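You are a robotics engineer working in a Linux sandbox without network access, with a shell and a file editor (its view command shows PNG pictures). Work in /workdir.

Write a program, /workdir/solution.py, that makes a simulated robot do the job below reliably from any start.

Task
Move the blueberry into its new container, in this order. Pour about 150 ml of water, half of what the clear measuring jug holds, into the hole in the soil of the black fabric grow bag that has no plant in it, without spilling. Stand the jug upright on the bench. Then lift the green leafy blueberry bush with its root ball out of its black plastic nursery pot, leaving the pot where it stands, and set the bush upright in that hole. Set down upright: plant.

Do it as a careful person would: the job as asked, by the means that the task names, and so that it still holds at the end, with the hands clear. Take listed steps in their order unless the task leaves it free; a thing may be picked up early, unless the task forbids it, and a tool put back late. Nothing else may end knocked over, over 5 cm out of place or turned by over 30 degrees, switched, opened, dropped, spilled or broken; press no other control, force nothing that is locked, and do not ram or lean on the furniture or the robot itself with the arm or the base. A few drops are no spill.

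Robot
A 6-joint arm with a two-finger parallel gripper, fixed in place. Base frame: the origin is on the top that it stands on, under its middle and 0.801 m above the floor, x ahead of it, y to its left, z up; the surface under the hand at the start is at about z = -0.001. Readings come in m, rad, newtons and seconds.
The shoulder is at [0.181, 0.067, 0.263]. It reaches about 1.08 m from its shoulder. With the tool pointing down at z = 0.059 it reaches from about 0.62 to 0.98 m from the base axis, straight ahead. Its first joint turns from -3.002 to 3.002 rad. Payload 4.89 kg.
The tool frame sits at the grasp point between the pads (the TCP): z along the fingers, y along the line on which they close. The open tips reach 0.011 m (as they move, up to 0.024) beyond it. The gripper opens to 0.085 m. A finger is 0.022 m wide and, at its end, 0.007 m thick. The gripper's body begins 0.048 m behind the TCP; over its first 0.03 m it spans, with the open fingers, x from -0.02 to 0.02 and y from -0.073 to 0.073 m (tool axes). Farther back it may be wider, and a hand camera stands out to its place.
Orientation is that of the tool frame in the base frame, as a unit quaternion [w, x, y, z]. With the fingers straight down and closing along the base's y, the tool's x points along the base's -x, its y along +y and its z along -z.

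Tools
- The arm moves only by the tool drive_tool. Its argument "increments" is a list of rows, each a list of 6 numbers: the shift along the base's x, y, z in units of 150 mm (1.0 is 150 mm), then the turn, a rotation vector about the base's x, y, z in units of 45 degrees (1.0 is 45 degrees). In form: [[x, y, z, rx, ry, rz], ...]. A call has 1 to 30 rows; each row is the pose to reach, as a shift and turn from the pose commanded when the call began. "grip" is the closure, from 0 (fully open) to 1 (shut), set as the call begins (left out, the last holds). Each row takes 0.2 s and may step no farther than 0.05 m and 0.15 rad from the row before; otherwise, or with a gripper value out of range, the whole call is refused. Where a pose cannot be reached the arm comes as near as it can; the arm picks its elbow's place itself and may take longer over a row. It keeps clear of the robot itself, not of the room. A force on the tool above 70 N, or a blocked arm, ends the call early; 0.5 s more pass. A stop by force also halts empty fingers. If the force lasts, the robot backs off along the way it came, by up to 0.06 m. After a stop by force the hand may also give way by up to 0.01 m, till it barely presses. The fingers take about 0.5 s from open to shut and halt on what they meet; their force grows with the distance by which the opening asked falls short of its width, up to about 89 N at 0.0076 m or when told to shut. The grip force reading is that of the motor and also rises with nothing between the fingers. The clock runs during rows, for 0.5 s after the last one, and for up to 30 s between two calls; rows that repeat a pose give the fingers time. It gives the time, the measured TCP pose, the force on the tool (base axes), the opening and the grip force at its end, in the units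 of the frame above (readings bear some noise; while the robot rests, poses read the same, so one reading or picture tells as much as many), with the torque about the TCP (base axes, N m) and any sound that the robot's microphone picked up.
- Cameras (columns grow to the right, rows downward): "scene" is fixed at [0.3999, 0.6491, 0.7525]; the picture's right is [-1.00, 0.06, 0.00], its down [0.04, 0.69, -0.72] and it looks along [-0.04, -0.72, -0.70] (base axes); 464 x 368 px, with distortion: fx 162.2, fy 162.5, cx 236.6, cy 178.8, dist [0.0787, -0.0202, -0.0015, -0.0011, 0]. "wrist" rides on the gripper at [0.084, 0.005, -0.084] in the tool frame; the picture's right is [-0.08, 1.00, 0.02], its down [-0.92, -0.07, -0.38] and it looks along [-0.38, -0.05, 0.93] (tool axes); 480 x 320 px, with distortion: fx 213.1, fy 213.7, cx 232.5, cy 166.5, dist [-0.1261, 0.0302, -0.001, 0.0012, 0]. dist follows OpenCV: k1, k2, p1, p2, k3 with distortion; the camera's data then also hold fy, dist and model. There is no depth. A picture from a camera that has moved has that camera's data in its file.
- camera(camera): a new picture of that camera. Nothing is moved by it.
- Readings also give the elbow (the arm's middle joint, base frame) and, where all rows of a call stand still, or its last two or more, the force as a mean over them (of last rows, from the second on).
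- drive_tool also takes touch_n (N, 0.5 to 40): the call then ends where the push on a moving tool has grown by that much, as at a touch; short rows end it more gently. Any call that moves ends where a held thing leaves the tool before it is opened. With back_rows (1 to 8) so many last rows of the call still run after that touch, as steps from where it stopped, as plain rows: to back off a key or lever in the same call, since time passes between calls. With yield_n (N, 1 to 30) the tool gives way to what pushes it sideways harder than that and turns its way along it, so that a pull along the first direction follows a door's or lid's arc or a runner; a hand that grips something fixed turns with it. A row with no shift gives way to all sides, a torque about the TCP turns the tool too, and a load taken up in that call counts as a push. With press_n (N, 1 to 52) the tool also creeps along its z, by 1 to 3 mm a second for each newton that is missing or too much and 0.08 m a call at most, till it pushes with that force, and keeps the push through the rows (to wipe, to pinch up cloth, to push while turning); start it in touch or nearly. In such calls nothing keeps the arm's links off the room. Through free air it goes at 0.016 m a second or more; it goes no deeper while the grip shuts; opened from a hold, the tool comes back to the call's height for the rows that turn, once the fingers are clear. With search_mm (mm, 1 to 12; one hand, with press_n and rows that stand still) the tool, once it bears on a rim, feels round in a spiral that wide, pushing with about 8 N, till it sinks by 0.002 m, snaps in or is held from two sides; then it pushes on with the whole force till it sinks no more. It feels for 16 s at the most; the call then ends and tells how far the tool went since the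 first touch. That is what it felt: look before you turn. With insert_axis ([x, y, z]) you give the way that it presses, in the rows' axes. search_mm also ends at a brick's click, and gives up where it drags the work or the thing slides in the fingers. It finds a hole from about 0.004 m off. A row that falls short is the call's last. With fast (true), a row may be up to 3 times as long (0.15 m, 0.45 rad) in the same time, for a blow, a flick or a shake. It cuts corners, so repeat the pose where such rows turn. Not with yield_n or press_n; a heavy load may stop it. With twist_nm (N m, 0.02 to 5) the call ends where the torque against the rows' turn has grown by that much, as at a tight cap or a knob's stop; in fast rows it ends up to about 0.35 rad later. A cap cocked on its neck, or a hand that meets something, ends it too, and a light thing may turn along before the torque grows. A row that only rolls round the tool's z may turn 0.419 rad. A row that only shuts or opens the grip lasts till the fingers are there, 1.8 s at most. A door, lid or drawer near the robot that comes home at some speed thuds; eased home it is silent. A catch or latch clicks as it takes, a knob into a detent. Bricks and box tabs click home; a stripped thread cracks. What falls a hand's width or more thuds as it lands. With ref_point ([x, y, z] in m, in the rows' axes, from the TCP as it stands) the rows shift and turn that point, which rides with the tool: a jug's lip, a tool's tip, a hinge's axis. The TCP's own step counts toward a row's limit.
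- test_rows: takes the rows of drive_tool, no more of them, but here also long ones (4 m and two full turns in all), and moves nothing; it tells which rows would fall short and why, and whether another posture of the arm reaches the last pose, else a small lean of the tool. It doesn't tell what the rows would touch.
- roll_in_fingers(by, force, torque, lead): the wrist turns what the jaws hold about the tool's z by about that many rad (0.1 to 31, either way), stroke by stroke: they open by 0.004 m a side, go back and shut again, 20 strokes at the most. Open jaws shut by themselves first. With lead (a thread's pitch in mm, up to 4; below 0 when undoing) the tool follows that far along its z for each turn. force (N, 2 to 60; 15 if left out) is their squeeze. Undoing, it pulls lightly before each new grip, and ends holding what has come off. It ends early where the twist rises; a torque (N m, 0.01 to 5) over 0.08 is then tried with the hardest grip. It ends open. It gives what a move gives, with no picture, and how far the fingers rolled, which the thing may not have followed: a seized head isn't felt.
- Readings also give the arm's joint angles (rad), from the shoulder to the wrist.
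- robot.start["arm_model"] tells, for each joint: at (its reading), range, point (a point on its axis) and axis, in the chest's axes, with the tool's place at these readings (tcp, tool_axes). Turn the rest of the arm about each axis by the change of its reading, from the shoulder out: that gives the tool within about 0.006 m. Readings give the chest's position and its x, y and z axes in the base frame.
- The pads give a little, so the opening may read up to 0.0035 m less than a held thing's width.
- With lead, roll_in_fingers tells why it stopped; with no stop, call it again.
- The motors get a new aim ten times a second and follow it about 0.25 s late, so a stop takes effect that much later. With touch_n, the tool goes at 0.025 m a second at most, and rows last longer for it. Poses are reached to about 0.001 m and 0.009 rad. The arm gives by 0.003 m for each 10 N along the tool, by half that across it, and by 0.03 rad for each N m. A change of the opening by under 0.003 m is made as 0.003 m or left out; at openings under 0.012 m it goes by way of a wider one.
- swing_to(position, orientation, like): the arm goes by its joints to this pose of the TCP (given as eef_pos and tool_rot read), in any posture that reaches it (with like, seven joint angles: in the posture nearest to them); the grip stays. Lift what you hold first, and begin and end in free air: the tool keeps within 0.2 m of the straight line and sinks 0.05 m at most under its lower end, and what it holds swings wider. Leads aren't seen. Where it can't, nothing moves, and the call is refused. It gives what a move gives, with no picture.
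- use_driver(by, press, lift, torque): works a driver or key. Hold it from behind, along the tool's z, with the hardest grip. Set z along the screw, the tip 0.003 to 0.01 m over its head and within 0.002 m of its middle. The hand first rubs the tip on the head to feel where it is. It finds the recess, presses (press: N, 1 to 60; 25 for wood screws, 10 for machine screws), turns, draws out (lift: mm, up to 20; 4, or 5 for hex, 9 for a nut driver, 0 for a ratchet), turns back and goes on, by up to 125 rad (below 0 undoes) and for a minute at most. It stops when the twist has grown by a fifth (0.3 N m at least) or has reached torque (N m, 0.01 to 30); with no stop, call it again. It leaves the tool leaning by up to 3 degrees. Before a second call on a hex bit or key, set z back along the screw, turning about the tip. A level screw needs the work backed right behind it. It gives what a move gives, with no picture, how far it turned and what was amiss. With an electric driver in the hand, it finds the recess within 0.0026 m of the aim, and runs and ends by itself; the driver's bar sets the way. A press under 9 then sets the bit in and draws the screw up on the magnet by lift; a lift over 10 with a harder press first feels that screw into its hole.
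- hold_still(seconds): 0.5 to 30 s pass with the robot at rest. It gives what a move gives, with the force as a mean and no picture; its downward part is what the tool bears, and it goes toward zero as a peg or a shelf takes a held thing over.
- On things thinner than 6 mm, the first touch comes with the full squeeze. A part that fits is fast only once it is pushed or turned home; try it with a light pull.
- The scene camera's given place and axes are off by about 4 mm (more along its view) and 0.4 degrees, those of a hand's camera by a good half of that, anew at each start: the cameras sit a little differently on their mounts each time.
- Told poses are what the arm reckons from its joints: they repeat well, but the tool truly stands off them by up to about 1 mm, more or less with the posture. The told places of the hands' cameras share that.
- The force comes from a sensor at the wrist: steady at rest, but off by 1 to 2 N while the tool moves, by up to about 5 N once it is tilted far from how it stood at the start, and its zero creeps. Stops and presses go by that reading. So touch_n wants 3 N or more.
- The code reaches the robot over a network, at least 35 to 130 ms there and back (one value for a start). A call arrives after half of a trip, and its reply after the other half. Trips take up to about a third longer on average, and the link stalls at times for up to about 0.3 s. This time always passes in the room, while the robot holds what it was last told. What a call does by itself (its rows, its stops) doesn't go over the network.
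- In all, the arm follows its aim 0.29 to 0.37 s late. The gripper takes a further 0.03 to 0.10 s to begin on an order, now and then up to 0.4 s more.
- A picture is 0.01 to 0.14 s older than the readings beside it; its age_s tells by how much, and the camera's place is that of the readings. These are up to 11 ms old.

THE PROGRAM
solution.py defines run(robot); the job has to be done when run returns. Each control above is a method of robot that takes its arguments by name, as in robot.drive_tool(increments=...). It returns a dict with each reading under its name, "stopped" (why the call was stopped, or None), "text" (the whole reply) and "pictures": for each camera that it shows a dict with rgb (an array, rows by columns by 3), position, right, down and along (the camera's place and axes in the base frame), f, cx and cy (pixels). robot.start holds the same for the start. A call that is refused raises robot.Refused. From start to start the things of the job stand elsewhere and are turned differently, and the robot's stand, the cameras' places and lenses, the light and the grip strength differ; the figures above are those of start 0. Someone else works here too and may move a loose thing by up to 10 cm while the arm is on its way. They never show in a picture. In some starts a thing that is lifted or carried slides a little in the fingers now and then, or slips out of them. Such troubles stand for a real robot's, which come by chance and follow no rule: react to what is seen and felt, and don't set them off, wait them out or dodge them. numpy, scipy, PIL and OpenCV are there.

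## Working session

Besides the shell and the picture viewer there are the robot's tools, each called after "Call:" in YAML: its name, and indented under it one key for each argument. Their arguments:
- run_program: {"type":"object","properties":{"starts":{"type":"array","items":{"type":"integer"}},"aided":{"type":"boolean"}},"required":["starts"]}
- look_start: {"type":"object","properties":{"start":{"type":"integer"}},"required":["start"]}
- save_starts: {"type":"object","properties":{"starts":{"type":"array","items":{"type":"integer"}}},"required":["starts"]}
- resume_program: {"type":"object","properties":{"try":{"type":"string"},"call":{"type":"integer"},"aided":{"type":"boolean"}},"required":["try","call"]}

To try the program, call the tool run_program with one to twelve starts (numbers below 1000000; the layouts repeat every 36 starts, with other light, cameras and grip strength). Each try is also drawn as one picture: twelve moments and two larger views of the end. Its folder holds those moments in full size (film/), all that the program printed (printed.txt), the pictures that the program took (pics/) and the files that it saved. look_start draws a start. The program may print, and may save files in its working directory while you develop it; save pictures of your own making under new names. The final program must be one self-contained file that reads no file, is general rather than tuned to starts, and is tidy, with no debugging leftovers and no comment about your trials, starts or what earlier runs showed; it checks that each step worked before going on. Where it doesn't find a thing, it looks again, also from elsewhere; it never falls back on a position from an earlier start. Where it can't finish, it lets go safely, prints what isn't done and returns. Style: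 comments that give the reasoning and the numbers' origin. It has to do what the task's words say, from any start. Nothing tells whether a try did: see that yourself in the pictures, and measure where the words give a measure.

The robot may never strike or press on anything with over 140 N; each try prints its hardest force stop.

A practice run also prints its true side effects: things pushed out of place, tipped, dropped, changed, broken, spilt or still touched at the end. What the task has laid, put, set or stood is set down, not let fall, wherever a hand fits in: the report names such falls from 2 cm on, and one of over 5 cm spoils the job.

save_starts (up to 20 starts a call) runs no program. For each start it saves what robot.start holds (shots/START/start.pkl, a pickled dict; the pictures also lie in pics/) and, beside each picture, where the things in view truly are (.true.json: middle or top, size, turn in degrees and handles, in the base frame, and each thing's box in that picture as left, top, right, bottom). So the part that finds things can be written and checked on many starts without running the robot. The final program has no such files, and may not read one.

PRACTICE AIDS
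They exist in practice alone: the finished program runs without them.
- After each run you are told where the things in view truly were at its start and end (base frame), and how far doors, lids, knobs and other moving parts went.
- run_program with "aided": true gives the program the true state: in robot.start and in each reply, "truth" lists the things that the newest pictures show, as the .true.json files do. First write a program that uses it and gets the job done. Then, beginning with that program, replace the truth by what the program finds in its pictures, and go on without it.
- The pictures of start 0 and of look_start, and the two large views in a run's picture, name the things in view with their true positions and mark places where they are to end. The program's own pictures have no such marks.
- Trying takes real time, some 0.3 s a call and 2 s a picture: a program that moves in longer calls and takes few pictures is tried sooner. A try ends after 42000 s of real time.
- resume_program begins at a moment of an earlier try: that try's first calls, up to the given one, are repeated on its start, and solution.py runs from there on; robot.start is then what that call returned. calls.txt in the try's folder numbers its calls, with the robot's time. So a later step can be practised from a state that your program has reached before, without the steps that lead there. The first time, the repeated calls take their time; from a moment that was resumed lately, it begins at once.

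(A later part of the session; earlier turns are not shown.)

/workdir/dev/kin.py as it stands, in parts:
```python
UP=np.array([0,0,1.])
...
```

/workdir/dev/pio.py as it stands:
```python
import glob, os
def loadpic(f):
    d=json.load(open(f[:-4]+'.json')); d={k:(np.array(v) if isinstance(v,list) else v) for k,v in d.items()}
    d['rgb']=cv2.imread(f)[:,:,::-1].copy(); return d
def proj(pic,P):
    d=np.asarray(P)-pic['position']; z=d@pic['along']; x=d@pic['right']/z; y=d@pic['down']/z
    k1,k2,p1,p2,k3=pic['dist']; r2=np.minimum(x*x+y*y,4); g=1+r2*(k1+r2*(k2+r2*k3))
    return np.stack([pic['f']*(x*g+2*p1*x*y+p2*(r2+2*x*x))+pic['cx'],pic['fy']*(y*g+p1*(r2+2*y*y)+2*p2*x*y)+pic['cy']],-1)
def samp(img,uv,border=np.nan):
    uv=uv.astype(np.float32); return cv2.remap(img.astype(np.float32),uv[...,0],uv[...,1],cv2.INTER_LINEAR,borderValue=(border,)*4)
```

Call:
run_program:
  starts: [0,3,16,31,6,12]
  aided: true

```text
start 0: the program ran to its end; ended at 33 s after 14 calls; force stops 0; side effects: blueberry broken; blueberry~s5~leaf is still touched; blueberry is still touched; blueberry~s8~leaf is still touched; picture: runs/010_start0/film.png
truly, at the start (base frame, m): measuring jug middle [0.791, 0.129, 0.072], turned 176.0 degrees; open grow bag middle [0.355, -0.256, 0.076], turned -178.0 degrees; potting bench top [0.127, -0.35, -0.001], turned -178.0 degrees; blueberry plant middle [0.692, -0.417, 0.26], turned -178.0 degrees; planting hole top [0.355, -0.255, 0.04], turned -178.0 degrees; grow bag rim middle [0.354, -0.256, 0.193]
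truly, at the end (base frame, m): measuring jug middle [0.791, 0.129, 0.072], turned 176.0 degrees; open grow bag middle [0.355, -0.256, 0.076], turned -177.0 degrees; potting bench top [0.127, -0.35, -0.001], turned -178.0 degrees; blueberry plant middle [0.661, -0.412, 0.513], turned 176.0 degrees
in [-0.2  0.1 -0.4] [-0.02 -0.04 -0.02] 0.0163 0.3  | [ 0.  1. -1.] -178 t0 | [ 0.  0. -1.] -126 t0
short 0.000
shut [-0.2  1.6 -0.1] [ 0.76 -0.36  0.22] 0.0037 84.6  | [ 0.  1. -1.] -178 t0 | [ 0.  0. -1.] -126 t0
lift [  0.8   0.  -23.3] [0.3 0.5 0. ] 0.0032 84.5  | [-6. -3.  3.] -179 t2 | [-12.  -2.   0.] -126 t0
lift [  0.6  -0.8 -23.6] [0.22 0.59 0.06] 0.0028 83.7  | [-9. -2. 17.] 177 t3 | [-15.  -1.   0.] -127 t0
lift [  0.3   0.1 -23.6] [ 0.24  0.64 -0.05] 0.0028 84.1  | [-10.  -2.  38.] 176 t3 | [-16.  -1.   0.] -127 t0
lift [  0.5  -0.6 -23.8] [0.21 0.51 0.03] 0.0028 83.9  | [-11.  -2.  77.] 175 t3 | [-18.   0.   0.] -127 t0
lift [  0.3  -0.2 -24. ] [ 0.19  0.57 -0.01] 0.0028 84.0  | [-13.  -1. 156.] 175 t4
lift [ -0.8   0.4 -24.3] [0.2  0.46 0.  ] 0.0028 84.3  | [-16.   0. 256.] 174 t5
wait [  0.1  -0.1 -23.4] [ 0.2   0.06 -0.04] 0.0028 83.8  | [-33.   5. 252.] 176 t12

start 3: the program ran to its end; ended at 33 s after 14 calls; force stops 0; side effects: blueberry~s5~leaf is still touched; blueberry is still touched; blueberry~s8~leaf is still touched; blueberry does not stay where it was left; picture: runs/010_start3/film.png
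truly, at the start (base frame, m): measuring jug middle [0.968, -0.043, 0.068], turned -45.0 degrees; open grow bag middle [0.378, -0.239, 0.072], turned -178.0 degrees; potting bench top [0.149, -0.329, -0.005], turned -178.0 degrees; blueberry plant middle [0.712, -0.404, 0.255], turned -178.0 degrees; planting hole top [0.378, -0.238, 0.036], turned -178.0 degrees; grow bag rim middle [0.377, -0.239, 0.188]
truly, at the end (base frame, m): measuring jug middle [0.968, -0.043, 0.068], turned -45.0 degrees; open grow bag middle [0.378, -0.239, 0.072], turned -178.0 degrees; blueberry plant middle [0.677, -0.399, 0.506], turned 164.0 degrees
in [ 0.3 -0.4  0.3] [0.03 0.01 0.  ] 0.0252 0.8  | [0. 0. 0.] -178 t0 | [0. 0. 0.] -126 t0
short 0.000
shut [0.  1.1 0.4] [ 1.04 -0.77  0.37] 0.0044 56.8  | [0. 0. 0.] -179 t0 | [0. 0. 0.] -126 t0
lift [  1.5  -0.1 -20.3] [ 0.38 -0.04  0.02] 0.0036 56.0  | [-10.  -6.   3.] 171 t2 | [-12.  -3.   0.] -127 t0
lift [  0.9   0.  -22.9] [ 0.32  0.38 -0.02] 0.0032 55.6  | [-23.  -1.  14.] 161 t6 | [-28.  12.   6.] -131 t4
lift [  0.7   0.2 -22.7] [ 0.32  0.29 -0.05] 0.0032 55.7  | [-23.  -1.  35.] 160 t6 | [-29.  13.   4.] -130 t3
lift [  0.4  -0.2 -22.8] [ 0.24  0.36 -0.01] 0.0032 55.7  | [-25.  -1.  75.] 160 t7 | [-32.  16.   0.] -129 t0
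lift [  0.9  -0.3 -22.4] [ 0.19  0.29 -0.07] 0.0032 55.1  | [-26.  -1. 154.] 161 t7
lift [  1.3  -0.7 -22.4] [ 0.03  0.09 -0.07] 0.0032 55.6  | [-27.   0. 254.] 162 t8
wait [  0.2  -0.3 -22.7] [ 0.24  0.49 -0.04] 0.0032 55.9  | [-33.   3. 252.] 163 t11

start 16: the program ran to its end; ended at 33 s after 14 calls; force stops 0; side effects: blueberry~s5~leaf is still touched; blueberry is still touched; blueberry does not stay where it was left; picture: runs/010_start16/film.png
truly, at the start (base frame, m): measuring jug middle [0.807, 0.031, 0.069], turned -177.0 degrees; open grow bag middle [0.36, -0.243, 0.074], turned -176.0 degrees; potting bench top [0.134, -0.344, -0.003], turned -176.0 degrees; blueberry plant middle [0.701, -0.395, 0.257], turned -176.0 degrees; planting hole top [0.359, -0.243, 0.037], turned -176.0 degrees; bottle cap middle [0.201, -0.708, 0.318], turned -141.0 degrees; sack top middle [-0.104, -0.604, 0.329]; grow bag rim middle [0.359, -0.243, 0.19]; pouch top middle [0.021, -0.41, 0.124]
truly, at the end (base frame, m): measuring jug middle [0.807, 0.031, 0.069], turned -177.0 degrees; open grow bag middle [0.36, -0.243, 0.074], turned -176.0 degrees; potting bench top [0.134, -0.344, -0.003], turned -176.0 degrees; blueberry plant middle [0.656, -0.389, 0.51], turned 151.0 degrees
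in [0.  0.2 0.1] [-0.03 -0.02 -0.01] 0.02 0.1  | [0. 0. 0.] -176 t0 | [0. 0. 0.] -124 t0
short 0.000
shut [-0.4  0.2  1. ] [ 0.79 -0.88  0.28] 0.0059 53.4  | [1. 2. 0.] -176 t1 | [0. 0. 0.] -124 t0
lift [  2.8   0.9 -17.2] [ 0.63 -1.01  0.29] 0.0044 52.1  | [-11.  -6.   2.] 169 t2 | [-9. -4.  0.] -122 t0
lift [  2.4   0.6 -22.6] [ 0.65 -0.36  0.19] 0.0035 51.1  | [-23.  -5.  10.] 159 t4 | [-21.   2.   6.] -128 t4
lift [  1.3   0.7 -23.1] [ 0.37  0.13 -0.04] 0.0033 50.7  | [-32.  -3.  35.] 148 t7 | [-29.  10.   5.] -124 t4
lift [  0.7  -0.1 -23.2] [ 0.14  0.18 -0.07] 0.0033 51.0  | [-37.  -2.  74.] 145 t7 | [-34.  14.   0.] -121 t0
lift [  0.8  -0.3 -22.9] [ 0.1   0.12 -0.05] 0.0033 50.6  | [-39.   0. 153.] 148 t9
lift [ -0.5   0.3 -22.4] [0.22 0.21 0.03] 0.0033 50.7  | [-42.   3. 252.] 149 t10
wait [  0.3  -0.1 -22.6] [0.08 0.13 0.02] 0.0033 50.4  | [-46.   7. 252.] 151 t12

start 31: the program ran to its end; ended at 30 s after 14 calls; force stops 0; side effects: nursery pot was pushed out of place; blueberry is still touched; blueberry~s5~leaf is still touched; picture: runs/010_start31/film.png
truly, at the start (base frame, m): measuring jug middle [0.614, 0.045, 0.072], turned -124.0 degrees; open grow bag middle [0.363, -0.267, 0.076], turned 179.0 degrees; potting bench top [0.129, -0.347, -0.001], turned 179.0 degrees; blueberry plant middle [0.689, -0.45, 0.259], turned 179.0 degrees; grow bag rim middle [0.362, -0.267, 0.192]
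truly, at the end (base frame, m): measuring jug middle [0.614, 0.045, 0.072], turned -124.0 degrees; open grow bag middle [0.363, -0.267, 0.076], turned 179.0 degrees; potting bench top [0.129, -0.347, -0.001], turned 179.0 degrees; blueberry plant middle [0.669, -0.439, 0.436], turned -179.0 degrees
in [-0.5 -0.1  0. ] [ 0.01 -0.01  0.07] 0.0205 0.1  | [ 0. -1.  0.] 179 t1 | [0. 0. 0.] -129 t0
short 0.033
shut [-0.3 -0.2  0. ] [ 0.   -0.02  0.03] 0.0 47.2  | [0. 0. 0.] 179 t1 | [0. 0. 0.] -129 t0
lift [-2.   1.5 -0.1] [0.01 0.   0.02] 0.0 47.9  | [ 1. -1.  0.] 179 t1 | [0. 0. 0.] -129 t0
lift [-0.1 -0.1  0.2] [0.02 0.03 0.04] 0.0 47.8  | [0. 0. 0.] 179 t0 | [0. 0. 0.] -129 t0
lift [-3.   1.2 -3.2] [ 0.06  0.06 -0.04] 0.0 47.6  | [3. 0. 1.] 179 t1 | [0. 0. 0.] -129 t0
lift [  1.   -0.7 -17.5] [ 0.15  0.38 -0.01] 0.0 47.4  | [ 8. -2.  3.] 179 t2 | [0. 0. 1.] -129 t0
lift [  0.    0.2 -22.6] [0.2  0.51 0.02] 0.0 46.9  | [-22.  16.  76.] -180 t13 | [-64.  40.   4.] -127 t3
lift [  0.3  -0.3 -22.5] [0.22 0.55 0.01] 0.0 47.4  | [-20.  11. 177.] -179 t12
wait [  0.   -0.3 -22.6] [0.21 0.51 0.03] 0.0 47.5  | [-20.  12. 176.] -179 t12

start 6: the program ran to its end; ended at 32 s after 14 calls; force stops 0; side effects: blueberry is still touched; blueberry~s5~leaf is still touched; picture: runs/010_start6/film.png
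truly, at the start (base frame, m): measuring jug middle [0.92, 0.146, 0.066], turned -73.0 degrees; open grow bag middle [0.436, -0.252, 0.071], turned -175.0 degrees; potting bench top [0.213, -0.357, -0.006], turned -175.0 degrees; blueberry plant middle [0.78, -0.398, 0.254], turned -175.0 degrees; planting hole top [0.435, -0.252, 0.034], turned -175.0 degrees; grow bag rim middle [0.435, -0.253, 0.187]
truly, at the end (base frame, m): measuring jug middle [0.92, 0.146, 0.066], turned -73.0 degrees; open grow bag middle [0.436, -0.252, 0.071], turned -175.0 degrees; blueberry plant middle [0.772, -0.396, 0.495], turned -170.0 degrees
in [0.7 0.7 0.3] [ 0.03  0.04 -0.12] 0.0204 0.1  | [0. 0. 0.] -175 t0 | [0. 0. 0.] -123 t0
short 0.026
shut [1.2 2.6 0.3] [0.03 0.07 0.06] 0.004 40.5  | [-1. -1.  0.] -175 t1 | [0. 0. 0.] -123 t0
lift [  1.9  -0.2 -20.3] [ 0.23  0.43 -0.11] 0.004 40.8  | [-1. -2.  2.] -172 t2 | [-7.  0.  0.] -121 t0
lift [  1.    0.1 -22.2] [ 0.31  0.55 -0.07] 0.004 40.9  | [-6.  1.  9.] -170 t8 | [-29.   9.   7.] -119 t5
lift [  1.2  -0.2 -23. ] [ 0.16  0.46 -0.06] 0.0 32.3  | [-7.  2. 20.] -170 t10 | [-37.  15.   9.] -117 t7
lift [  0.9  -0.2 -21.9] [ 0.16  0.49 -0.04] 0.0 31.5  | [-7.  3. 60.] -170 t10 | [-42.  19.   4.] -116 t3
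lift [  0.9  -0.3 -23.2] [ 0.19  0.51 -0.09] 0.0 31.9  | [ -8.   2. 141.] -170 t11 | [-44.  21.   0.] -116 t0
lift [  0.7  -0.3 -22.5] [ 0.24  0.6  -0.02] 0.0 32.0  | [ -9.   2. 241.] -170 t11
wait [  0.7  -0.3 -22.7] [0.21 0.54 0.  ] 0.0 31.8  | [ -8.   2. 241.] -170 t11

start 12: the program ran to its end; ended at 38 s after 14 calls; force stops 0; side effects: blueberry is still touched; blueberry~s5~leaf is still touched; picture: runs/010_start12/film.png
truly, at the start (base frame, m): measuring jug middle [0.815, 0.173, 0.071], turned 73.0 degrees; open grow bag middle [0.459, -0.213, 0.075], turned -174.0 degrees; potting bench top [0.238, -0.323, -0.002], turned -174.0 degrees; blueberry plant middle [0.806, -0.351, 0.259], turned -174.0 degrees; planting hole top [0.458, -0.213, 0.039], turned -174.0 degrees; bottle cap middle [0.35, -0.751, 0.319], turned -157.0 degrees; bottle cap middle [0.182, -0.723, 0.319], turned 154.0 degrees; grow bag rim middle [0.458, -0.213, 0.192]; sack top middle [0.011, -0.593, 0.33]; pouch top middle [0.128, -0.394, 0.125]; full water bottle middle [0.35, -0.751, 0.161], turned -157.0 degrees; part-used water bottle middle [0.182, -0.723, 0.161], turned 154.0 degrees
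truly, at the end (base frame, m): measuring jug middle [0.815, 0.173, 0.071], turned 73.0 degrees; open grow bag middle [0.459, -0.213, 0.075], turned -174.0 degrees; potting bench top [0.238, -0.323, -0.002], turned -174.0 degrees; blueberry plant middle [0.78, -0.346, 0.491], turned -172.0 degrees
in [0.2 0.9 0.1] [-0.01  0.03 -0.11] 0.0203 0.8  | [0. 1. 0.] -174 t0 | [0. 0. 0.] -122 t0
short 0.000
shut [-0.3  1.1 -0.1] [-0.28 -0.03 -0.18] 0.0035 22.3  | [0. 0. 0.] -174 t0 | [0. 0. 0.] -122 t0
lift [  1.9  -0.2 -11.7] [-0.22  0.04 -0.06] 0.0035 21.5  | [0. 0. 0.] -173 t1 | [-1.  0.  0.] -121 t0
lift [  1.5  -0.3 -14.7] [-0.18 -0.12 -0.1 ] 0.0031 22.4  | [1. 0. 0.] -173 t1 | [-1.  0.  0.] -121 t0
lift [  1.8   1.2 -22.6] [ 0.13  0.07 -0.11] 0.0031 21.4  | [-16.   6.  13.] -172 t6 | [-35.  14.   6.] -121 t5
lift [  1.6   0.8 -23.3] [ 0.21  0.12 -0.04] 0.0031 21.3  | [-17.   6.  53.] -172 t7 | [-39.  17.   4.] -120 t3
lift [  0.6   0.  -22.4] [0.1  0.26 0.  ] 0.0031 22.1  | [-20.   5. 132.] -172 t8
lift [  0.7  -0.3 -22.8] [-0.01  0.05  0.02] 0.0031 21.4  | [-25.   4. 232.] -172 t9
wait [  0.3   0.1 -22.6] [0.01 0.2  0.02] 0.0031 21.4  | [-26.   5. 232.] -172 t9
```

```bash
cd /workdir && cat > dev/t4.py <<'E'
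exec(open('dev/base.py').read()); exec(open('dev/kin.py').read()); exec(open('dev/pio.py').read())
c=np.array([0.791,0.129,-0.001]); a=np.radians(176); e=np.array([np.cos(a),np.sin(a),0]); l=np.cross(UP,e)
def rect(p,o,u,v,ur,vr,res=0.00025):
    U,V=np.meshgrid(np.arange(*ur,res),np.arange(*vr,res)[::-1])
    uv=proj(p,o+U[...,None]*u+V[...,None]*v).astype(np.float32)
    im=cv2.remap(p['rgb'][:,:,::-1],uv[...,0],uv[...,1],cv2.INTER_CUBIC).astype(float)
    im=np.clip((im-130)*2.4,0,255).astype(np.uint8)
    for x in np.arange(-0.1,0.11,0.01):
        for y in np.arange(-0.1,0.2,0.01):
            big=abs(round(x*100))%5==0 and abs(round(y*100))%5==0
            cv2.circle(im,(int(round((x-ur[0])/res)),int(round((vr[1]-y)/res))),3 if big else 1,(0,0,255),-1)
    return im
P=lambda n:loadpic(f'runs/004_start0/pics/{n}_wrist.png')
ims=[rect(P('021'),c,e,UP,(-0.11,0.11),(-0.02,0.16)),rect(P('019'),c,e,UP,(-0.11,0.11),(-0.02,0.16)),rect(P('009'),c+UP*0.145,e,l,(-0.11,0.11),(-0.09,0.09)),rect(P('009'),c+UP*0.047,e,l,(-0.11,0.11),(-0.09,0.09))]
ims=[i[:720,:880] for i in ims]
cv2.imwrite('dev/a.png',np.vstack([np.hstack(ims[:2]),np.hstack(ims[2:])]))
E
python3 dev/t4.py
```

```text
(no output)
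```

View /workdir/dev/a.png

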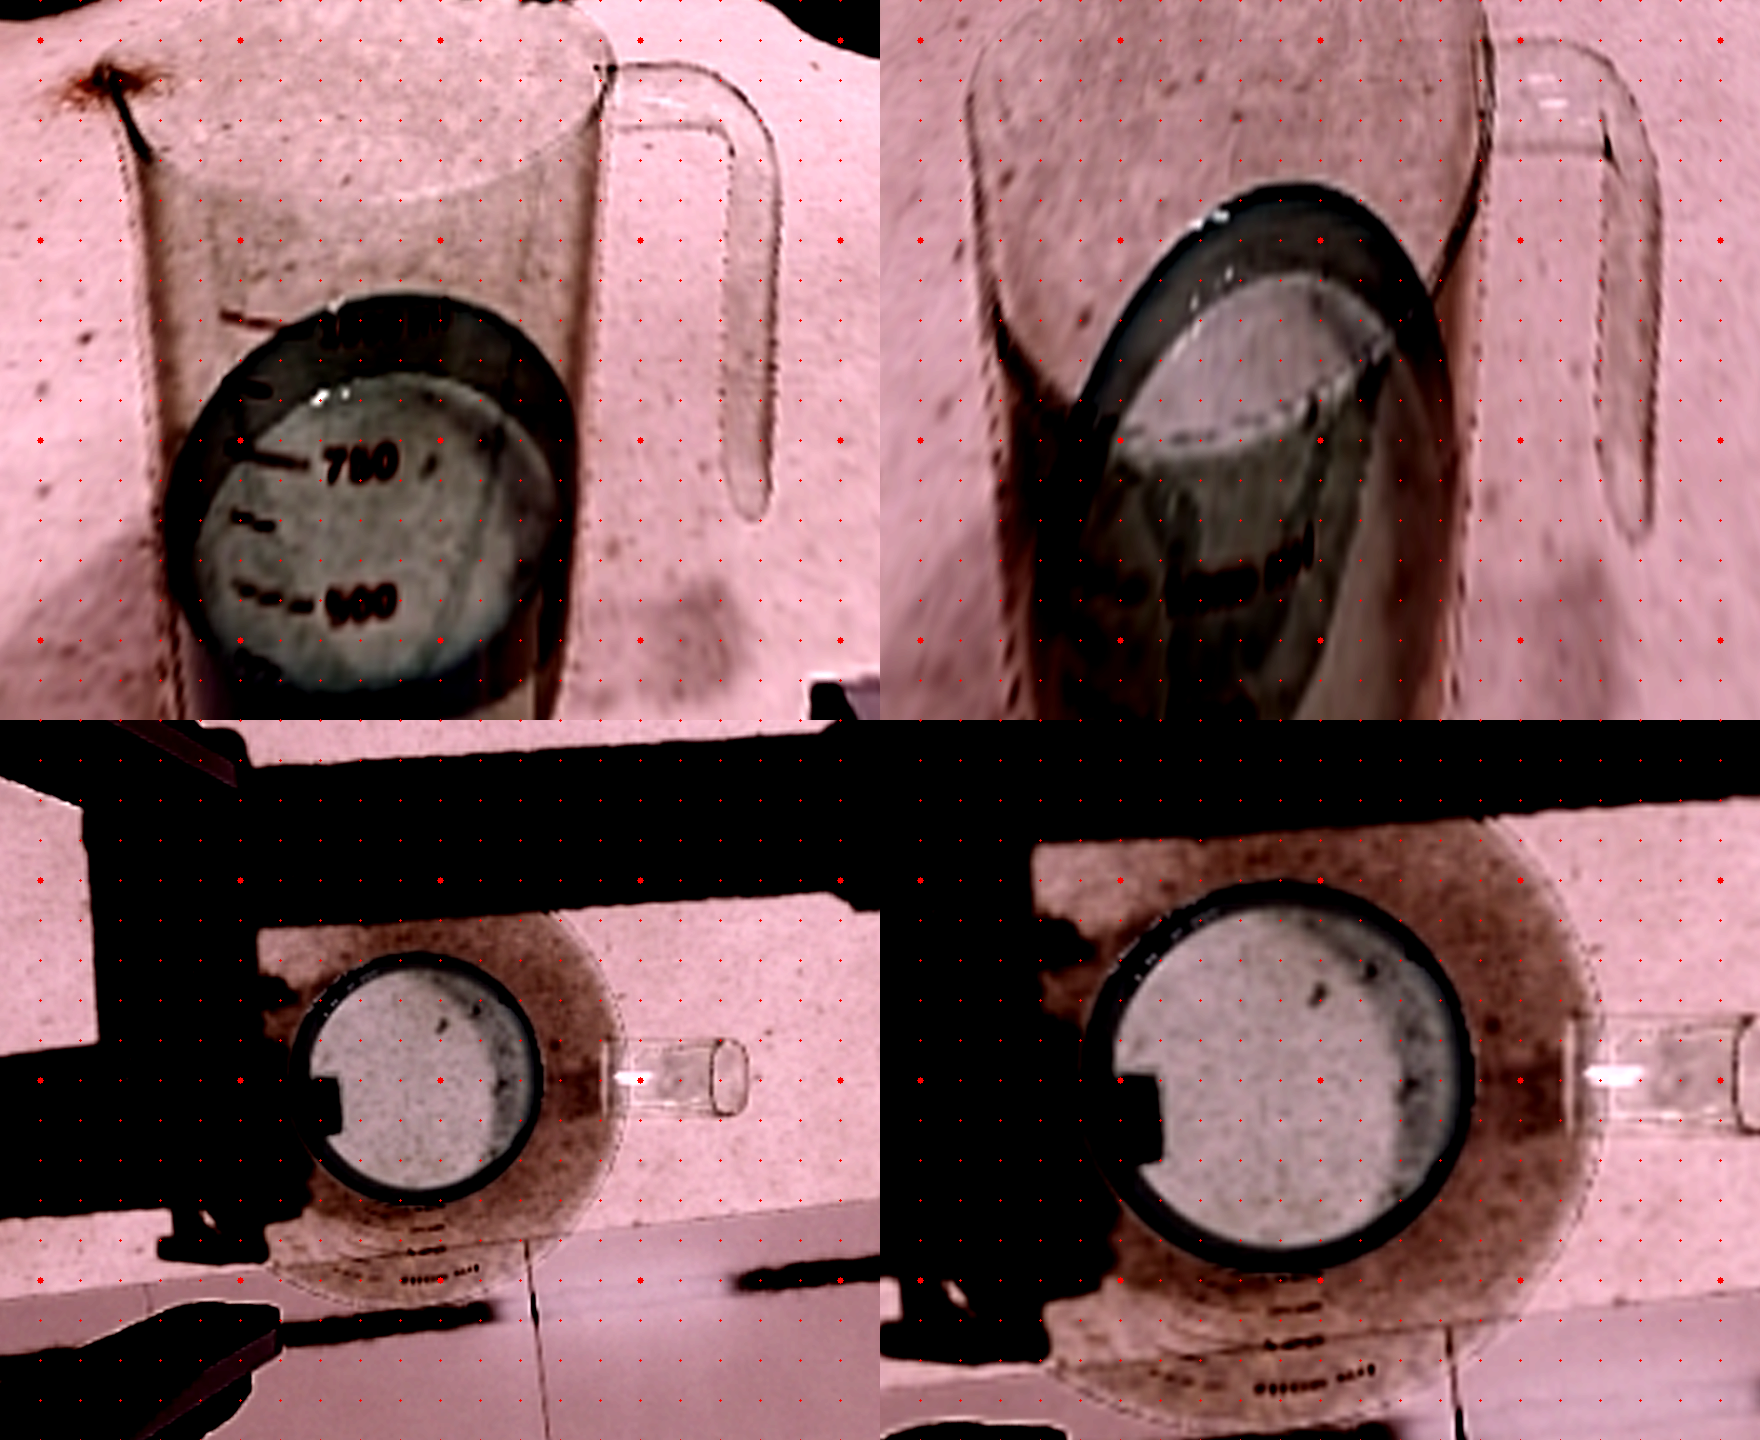

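```bash
cd /workdir && ls && ls dev runs && cat dev/base.py && cat dev/kin.py
```

```text
dev
pics
runs
shots
solution.py
start0
dev:
a.png
b.png
base.py
ex1.py
ex2.py
ex3.py
ex4.py
ex5.py
ex6.py
ex7.py
kin.py
lst.py
m_scene0.png
m_scene1.png
m_scene2.png
m_wrist0.png
m_wrist1.png
m_wrist2.png
mont.py
pio.py
t1.py
t2.py
t3.py
t4.py
tile.py

runs:
002_start1
004_start0
005_start0
006_start0
006_start11
006_start16
006_start3
006_start31
006_start32
007_start29
008_start0
008_start11
008_start16
008_start3
008_start31
008_start32
009_start0
009_start12
009_start13
009_start16
009_start24
009_start3
009_start31
009_start6
010_start0
010_start12
010_start16
010_start3
010_start31
010_start6
import numpy as np, cv2, pickle, json
from scipy.spatial.transform import Rotation as Rot, Slerp

def unit(v):
    v=np.asarray(v,float); return v/np.linalg.norm(v)
def q2R(q): return Rot.from_quat([q[1],q[2],q[3],q[0]]).as_matrix()
def R2q(R):
    x,y,z,w=Rot.from_matrix(R).as_quat(); return [w,x,y,z]
def rotv(v): return Rot.from_rotvec(v).as_matrix()
def frame(z,x):
    z=unit(z); x=np.asarray(x,float); x=unit(x-z*(x@z)); return np.column_stack([x,np.cross(z,x),z])
def aimR(az,pitch,flip=False):
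    "tool z along azimuth az, pitched down by pitch; camera (tool +x) on top unless flip"
    h=np.array([np.cos(az),np.sin(az),0]); up=np.array([0,0,1.])
    z=h*np.cos(pitch)-up*np.sin(pitch); x=h*np.sin(pitch)+up*np.cos(pitch)
    return frame(z,-x if flip else x)

class Hand:
    def __init__(s,robot):
        s.r=robot; s.last=robot.start
        s.p=np.array(robot.start['eef_pos'],float); s.R=q2R(robot.start['tool_rot'])
    def note(s,r):
        s.last=r; return r
    def go(s,p,R=None,step=0.04,turn=0.12,**kw):
        R=s.R if R is None else R; p=np.asarray(p,float)
        rv=Rot.from_matrix(R@s.R.T).as_rotvec(); d=p-s.p
        n=int(max(1,np.ceil(np.linalg.norm(d)/step),np.ceil(np.linalg.norm(rv)/turn)))
        p0,R0=s.p.copy(),s.R.copy()
        return s.path([(p0+d*k/n,rotv(rv*k/n)@R0) for k in range(1,n+1)],**kw)
    def path(s,poses,**kw):
        for i in range(0,len(poses),20):
            ch=poses[i:i+20]
            rows=[list((p-s.p)/0.15)+list(Rot.from_matrix(R@s.R.T).as_rotvec()/(np.pi/4)) for p,R in ch]
            r=s.note(s.r.drive_tool(increments=[[float(a) for a in x] for x in rows],**kw))
            s.p,s.R=ch[-1]
            e=np.linalg.norm(np.array(r['eef_pos'])-s.p)
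            if r['stopped'] or e>0.012 or "out of reach" in r["text"]:
                ('touch_n' in kw and r['stopped']) or print('STOP',r['stopped'],round(e,4),r['eef_pos'],r['joint angles'],r['wrist_force'],[l for l in r['text'].split('\n') if ':' not in l or 'reach' in l])
                s.p=np.array(r['eef_pos'],float); s.R=q2R(r['tool_rot']); break
        return r
    def swing(s,p,R,like=None):
        kw={} if like is None else {'like':[float(a) for a in like]}
        r=s.note(s.r.swing_to(position=[float(a) for a in p],orientation=[float(a) for a in R2q(R)],**kw))
        s.p,s.R=np.array(p,float),R
        if r['stopped']: print('SWING STOP',r['text'])
        return r
    def grip(s,g,n=1):
        return s.note(s.r.drive_tool(increments=[[0]*6]*n,grip=float(g)))

class Arm:
    def __init__(s,start):
        m=start['arm_model']; A=np.array(start['chest axes']).T; c=np.array(start['chest position'])
        idx=[0,1,3,4,5,6]
        s.at=np.array(m['at'])[idx]; s.rng=np.array(m['range'])[idx]
        s.pt=(np.array(m['point'])[idx])@A.T+c; s.ax=np.array([unit(a) for a in (np.array(m['axis'])[idx])@A.T])
        s.tcp=A@np.array(m['tcp'])+c; s.R0=A@np.array(m['tool_axes']).T
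    def fk(s,q,full=False):
        R=np.eye(3); t=np.zeros(3); P=[];Ax=[]
        for i in range(6):
            P.append(R@s.pt[i]+t); Ax.append(R@s.ax[i])
            Ri=rotv(s.ax[i]*(q[i]-s.at[i]))
            t=t+R@(s.pt[i]-Ri@s.pt[i]); R=R@Ri
        if full: return R@s.tcp+t,R@s.R0,np.array(P),np.array(Ax)
        return R@s.tcp+t,R@s.R0
    def ik(s,p,R,q):
        q=np.array(q,float)
        for it in range(100):
            pp,RR,P,Ax=s.fk(q,True)
            e=np.r_[p-pp,Rot.from_matrix(R@RR.T).as_rotvec()]
            if np.linalg.norm(e)<1e-4: return q
            J=np.vstack([np.cross(Ax,pp-P).T,Ax.T])
            dq=J.T@np.linalg.solve(J@J.T+1e-4*np.eye(6),e)
            q=np.clip(q+dq*min(1,0.3/np.abs(dq).max()),s.rng[:,0],s.rng[:,1])
        return None
def seven(q): return [q[0],q[1],0.0,q[2],q[3],q[4],q[5]]
def six(q): return np.array(q)[[0,1,3,4,5,6]]
def truth(r):
    t=r.get('truth') or []
    if isinstance(t,dict): t=t.get('things',t)
    return {x['name']:x for x in t}
UP=np.array([0,0,1.])
class UR:
    def __init__(s,start):
        m=start['arm_model']; idx=[0,1,3,4,5,6]
        P=np.array(m['point'])[idx]; A=np.array(m['axis'])[idx]; at=np.array(m['at'])[idx]
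        s.rng=np.array(m['range'])[idx]; s.O=P[0]+np.array(start['chest position'])
        l=A[1]; flat=lambda v: np.linalg.norm(v-l*(v@l))
        s.a=flat(P[2]-P[1]); s.b=flat(P[3]-P[2]); s.side=(P[4]-P[0])@l
        s.c=abs((P[5]-P[4])@A[4]); s.d=(np.array(m['tcp'])-P[4])@A[5]
    def fk(s,q):
        r=np.array([np.cos(q[0]),np.sin(q[0]),0]); l=np.cross(UP,r)
        u=lambda t:r*np.sin(t)+UP*np.cos(t)
        E=s.O+s.a*u(q[1]); F=E+s.b*u(q[1]+q[2]); ph=q[1]+q[2]-q[3]
        a5=u(ph+np.pi/2); z=-u(ph)*np.sin(q[4])+l*np.cos(q[4])
        W=F+s.side*l+s.c*a5
        x0=-a5; x=x0*np.cos(q[5])+np.cross(z,x0)*np.sin(q[5])
        return W+s.d*z,np.column_stack([x,np.cross(z,x),z]),(l,E,F,W,a5)
    def ik(s,p,R,sg=1):
        z=R[:,2]; W=p-s.d*z-s.O; rho=np.hypot(W[0],W[1])
        if rho<s.side+0.01: return None
        q1=np.arctan2(W[1],W[0])-np.arcsin(s.side/rho)
        r=np.array([np.cos(q1),np.sin(q1),0]); l=np.array([-r[1],r[0],0])
        q5=sg*np.arccos(np.clip(z@l,-1,1))
        ph=np.arctan2(-sg*(z@r),-sg*z[2]); a5=r*np.cos(ph)-UP*np.sin(ph)
        F=W-s.c*a5; fr,fz=F@r,F[2]
        c=(fr*fr+fz*fz-s.a**2-s.b**2)/(2*s.a*s.b)
        if abs(c)>1: return None
        q3=np.arccos(c); q2=np.arctan2(fr,fz)-np.arctan2(s.b*np.sin(q3),s.a+s.b*c)
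        q4=(q2+q3-ph-s.rng[3,0]+0.18)%(2*np.pi)+s.rng[3,0]-0.18
        q6=np.arctan2(R[:,0]@np.cross(z,-a5),-R[:,0]@a5)
        q=np.array([q1,q2,q3,q4,q5,q6])
        if np.any(q<s.rng[:,0]) or np.any(q>s.rng[:,1]): return None
        return q
    def balls(s,q):
        p,R,(l,E,F,W,a5)=s.fk(q); out=[]
        def seg(a,b,r,n):
            for t in np.linspace(0,1,n): out.append([*(a+(b-a)*t),r])
        seg(s.O+0.138*l,E+0.138*l,0.06,8); seg(E,E+0.138*l,0.06,3); seg(E+0.007*l,F+0.007*l,0.045,9)
        seg(F-0.02*l,F+s.side*l,0.045,4); seg(F+s.side*l-0.015*a5,W,0.045,4); seg(W-0.02*R[:,2],p-0.1*R[:,2],0.045,5)
        out.append([*(p+R@[0.084,0,-0.09]),0.035])
        return np.array(out)
def cyl_gap(B,c,r,h):
    dr=np.hypot(B[:,0]-c[0],B[:,1]-c[1])-r; dz=B[:,2]-h
    return (np.where((dr>0)&(dz>0),np.hypot(dr,dz),np.maximum(dr,dz))-B[:,3]).min()
def potframe(T):
    pl=T['blueberry plant']; a=np.radians(pl['yaw']+178); B=rotv([0,0,a])
    c=np.array(pl['centre'])+B@[0.011,0.018,-0.261]
    return c,B,(a+np.pi)%(2*np.pi)-np.pi
def view(t,az,pitch,dist,flip=False):
    R=aimR(az,pitch+(0.39 if flip else -0.39),flip)
    c=np.asarray(t)-aimR(az,pitch)[:,2]*dist
    return c-R@np.array([0.084,0.005,-0.084]),R
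def say(h,n):
    r=h.last; print(n,'t',r['clock'],r['eef_pos'],'F',r.get('mean force',r['wrist_force']),'M',r['moment'],'gap',r['finger_gap'],r['gripper_force'],r['stopped'] or '',[l for l in r['text'].split('\n') if ':' not in l or 'sound' in l] or '')
def gap2g(w): return float(np.clip(1-w/0.085,0,1))
def tsay(robot,names,cam='scene'):
    T=truth(robot.camera(camera=cam))
    for n in names:
        if n in T: print('   TRUE',n,T[n]['centre'],T[n]['yaw'],'tilt',T[n]['tilt'],T[n]['foot_top_z'])
    return T
EEF=[0.4202,0.4529,0.4391,0.434,0.5285,0.4766,0.5324,0.4736,0.5651,0.294,0.499,0.4534,0.3532,0.4142,0.1794,0.3808,0.1733,0.2735,0.5237,0.3952,0.473,0.2547,0.3272,0.2052,0.384,0.571,0.1475,0.6241,0.6049,0.3057,0.4472,0.5429,0.5083,0.4293,0.5444,0.4458]
def startno(robot): return int(np.argmin(np.abs(np.array(EEF)-robot.start['eef_pos'][0])))
def wr(r): return np.r_[r.get('mean force',r['wrist_force']),r['moment']]
```

```bash
cd /workdir && cat dev/ex7.py && cat dev/ex6.py && cat dev/pio.py && cat dev/lst.py && cat dev/t3.py && cat dev/tile.py
```

```text
def run(robot):
    np.set_printoptions(precision=3,suppress=True,linewidth=250)
    T=truth(robot.start); h=Hand(robot); u=UR(robot.start)
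    pot,B,a0=potframe(T)
    C=lambda z:np.array([np.interp(z,[0.3,0.35,0.395,0.41,0.425,0.44],[-0.03,-0.036,-0.045,-0.049,-0.056,-0.064]),np.interp(z,[0.3,0.395,0.425],[0.009,0.012,0.016]),z])
    tgt,an,op,pitch={0:(C(0.403),-20,0.016,3),3:(C(0.403),-30,0.025,3),16:(C(0.41),-45,0.02,3),31:(C(0.37),-30,0.02,10),6:(C(0.315),-30,0.02,12),12:(C(0.41),-10,0.02,0)}[startno(robot)]
    az=np.radians(an)+a0; d=np.array([np.cos(az),np.sin(az),0]); R=aimR(az,np.radians(pitch))
    t=pot+B@tgt-0.005*d
    R0=aimR(-0.3,0.17); p=np.array([0.55,-0.15,0.55])
    h.swing(p,R0,seven(u.ik(p,R0,-1)))
    h.go(t-0.13*d+[0,0,0.1],R); h.go(t-0.1*d,R,grip=gap2g(op)); w0=wr(h.last)
    T0=truth(robot.camera(camera='scene'))
    def s(n):
        r=h.last; T=truth(r); o=''
        for k in ('blueberry plant','black nursery pot'):
            if k in T and k in T0: o+=' | %s %d t%d'%(np.round(1000*(np.array(T[k]['centre'])-T0[k]['centre'])),T[k]['yaw'],T[k]['tilt'])
        w=wr(r)-w0
        print(n,np.round(w[:3],1),np.round(w[3:],2),r['finger_gap'],r['gripper_force'],o)
    h.go(t,touch_n=3.5,step=0.02); s('in'); print('short %.3f'%((t-h.p)@d))
    h.grip(1,2); s('shut')
    c=pot-t; c[2]=0
    for dz in (0.01,0.01,0.02,0.04,0.08,0.1):
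        h.go(h.p+[0,0,dz],step=0.01); s('lift')
    h.note(robot.hold_still(seconds=8)); s('wait')
    robot.camera(camera='wrist')
def run(robot):
    np.set_printoptions(precision=3,suppress=True,linewidth=250)
    T=truth(robot.start); h=Hand(robot); u=UR(robot.start)
    pot,B,a0=potframe(T)
    an={0:-90,3:-75,16:-60,31:-45,6:-30,12:-15,13:0,24:15}[startno(robot)]
    az=np.radians(an)+a0; d=np.array([np.cos(az),np.sin(az),0]); R=aimR(az,0.05 if an<-70 else 0.2)
    R0=aimR(-0.3,0.17); p=np.array([0.55,-0.15,0.55])
    h.swing(p,R0,seven(u.ik(p,R0,-1)))
    h.go(pot-0.2*d+[0,0,0.55],R,grip=0.97); robot.camera(camera='wrist')
    log=[]; f=open('log.txt','w')
    for z in (0.46,0.43,0.40,0.37,0.34,0.31,0.28,0.25,0.22):
        T2=truth(h.last); pot,_,_=potframe(T2); c0=np.array(T2['blueberry plant']['centre'])
        p0=pot-0.2*d+[0,0,z]; q=u.ik(p0,R,-1)
        if q is None or cyl_gap(u.balls(q),T['open grow bag']['centre'],0.18,0.246)<-0.005: print('skip',an,z,file=f); continue
        h.go(p0,R); w0=wr(h.last)
        h.go(pot+0.03*d+[0,0,z],touch_n=2.5,step=0.02)
        print('z',z,'touch at %.3f'%((h.p-pot)@d+0.024),file=f)
        while (h.p-pot)@d<0.03:
            r=h.go(h.p+0.006*d); w=wr(r)-w0; pl=truth(r)['blueberry plant']; c=np.array(pl['centre'])
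            Ft=R.T@w[:3]; Mt=R.T@w[3:]
            print('   tip %.3f'%((h.p-pot)@d+0.024),'Ft',np.round(Ft,1),'Mt',np.round(Mt,2),'plant',np.round((c-c0)*1000),pl['yaw'],pl['tilt'],file=f)
            if np.linalg.norm(c-c0)>0.007 or np.linalg.norm(w[:3])>12: break
        h.go(p0,step=0.015)
    f.close()
import glob, os
def loadpic(f):
    d=json.load(open(f[:-4]+'.json')); d={k:(np.array(v) if isinstance(v,list) else v) for k,v in d.items()}
    d['rgb']=cv2.imread(f)[:,:,::-1].copy(); return d
def proj(pic,P):
    d=np.asarray(P)-pic['position']; z=d@pic['along']; x=d@pic['right']/z; y=d@pic['down']/z
    k1,k2,p1,p2,k3=pic['dist']; r2=np.minimum(x*x+y*y,4); g=1+r2*(k1+r2*(k2+r2*k3))
    return np.stack([pic['f']*(x*g+2*p1*x*y+p2*(r2+2*x*x))+pic['cx'],pic['fy']*(y*g+p1*(r2+2*y*y)+2*p2*x*y)+pic['cy']],-1)
def samp(img,uv,border=np.nan):
    uv=uv.astype(np.float32); return cv2.remap(img.astype(np.float32),uv[...,0],uv[...,1],cv2.INTER_LINEAR,borderValue=(border,)*4)
import pickle, json, numpy as np
from collections import defaultdict
for s in range(36):
    d=pickle.load(open(f'shots/{s}/start.pkl','rb'))
    T=defaultdict(lambda:defaultdict(lambda:None))
    for c in ('scene','wrist'):
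        for t in json.load(open(f'shots/{s}/pics/000_{c}.true.json'))['things']: T[t['name']]=defaultdict(lambda:None,t)
    ex=[k for k in T if k not in ('measuring jug','blueberry plant','planting hole','potting bench','grow bag rim','open grow bag')]
    j=T['measuring jug']; p=T['blueberry plant']; h=T['planting hole']; b=T['potting bench']; r=T['grow bag rim']; g=T['open grow bag']
    print(s,'eef',d['eef_pos'],'cam',d['pictures']['scene']['position'],d['pictures']['scene']['rgb'].shape[:2],d['pictures']['scene']['f'],d['pictures']['wrist']['f'])
    print('   jug',j['centre'],j['size'],j['yaw'],j['handles'],'| plant',p['centre'],p['size'],p['yaw'],p['foot_top_z'])
    print('   hole',h['top'],h['size'],'bag',g['size'],'rimtop',r['top_z'],'bench',b['top'],b['yaw'], ex)
exec(open('dev/base.py').read()); exec(open('dev/kin.py').read()); exec(open('dev/pio.py').read())
F=sorted(glob.glob('runs/007_start29/pics/*wrist.png'))[11:34]
pics=[loadpic(f) for f in F]
pot=np.array([0.675,-0.439,0]); B=rotv([0,0,np.radians(-7)])
M=[]
for p in pics:
    im=p['rgb'].astype(np.float32); b=np.log(im[...,2]+8)
    bg=cv2.morphologyEx(cv2.GaussianBlur(b,(0,0),0.8),cv2.MORPH_CLOSE,np.ones((25,25)))
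    g=np.log(im[...,1]+8)-b
    M.append(np.clip(np.maximum((np.minimum(bg,np.log(80))-b)/0.6,(g+0.08)/0.4),0,1))
xs=np.arange(-0.14,0.14,0.00075); X,Y=np.meshgrid(xs,xs[::-1]); out=[]
for z in np.arange(0.29,0.515,0.015):
    P=np.stack([X,Y,np.full_like(X,z)],-1)@B.T+pot
    S=np.array([samp(m,proj(p,P)) for p,m in zip(pics,M)])
    v=np.exp(np.nanmean(np.log(S*0.9+0.1),0))**2
    im=cv2.cvtColor((v*255).astype(np.uint8),cv2.COLOR_GRAY2BGR)
    for k in (-0.1,-0.05,0,0.05,0.1):
      for j in (-0.1,-0.05,0,0.05,0.1): cv2.circle(im,(int((k+0.14)/0.00075),int((j+0.14)/0.00075)),1 if k or j else 3,(0,0,255),-1)
    cv2.putText(im,'%.3f'%z,(5,15),0,0.5,(0,255,255)); out.append(im)
out=out[:15]
cv2.imwrite('dev/a.png',np.vstack([np.hstack(out[i:i+5]) for i in range(0,15,5)]))
import sys, cv2, numpy as np, os
# usage: tile.py out cols scale files...
out,cols,sc=sys.argv[1],int(sys.argv[2]),float(sys.argv[3]); ims=[]
for f in sys.argv[4:]:
    im=cv2.imread(f); im=cv2.resize(im,None,fx=sc,fy=sc,interpolation=cv2.INTER_CUBIC)
    parts=f.split('/'); cv2.putText(im,(parts[1].split('_')[-1] if len(parts)>2 else '')+' '+os.path.basename(f)[:-4],(5,16),0,0.5,(0,255,255),1); ims.append(im)
H=max(i.shape[0] for i in ims); W=max(i.shape[1] for i in ims)
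ims=[cv2.copyMakeBorder(i,0,H-i.shape[0],0,W-i.shape[1],0) for i in ims]
while len(ims)%cols: ims.append(np.zeros_like(ims[0]))
cv2.imwrite(out,np.vstack([np.hstack(ims[i:i+cols]) for i in range(0,len(ims),cols)]))
```

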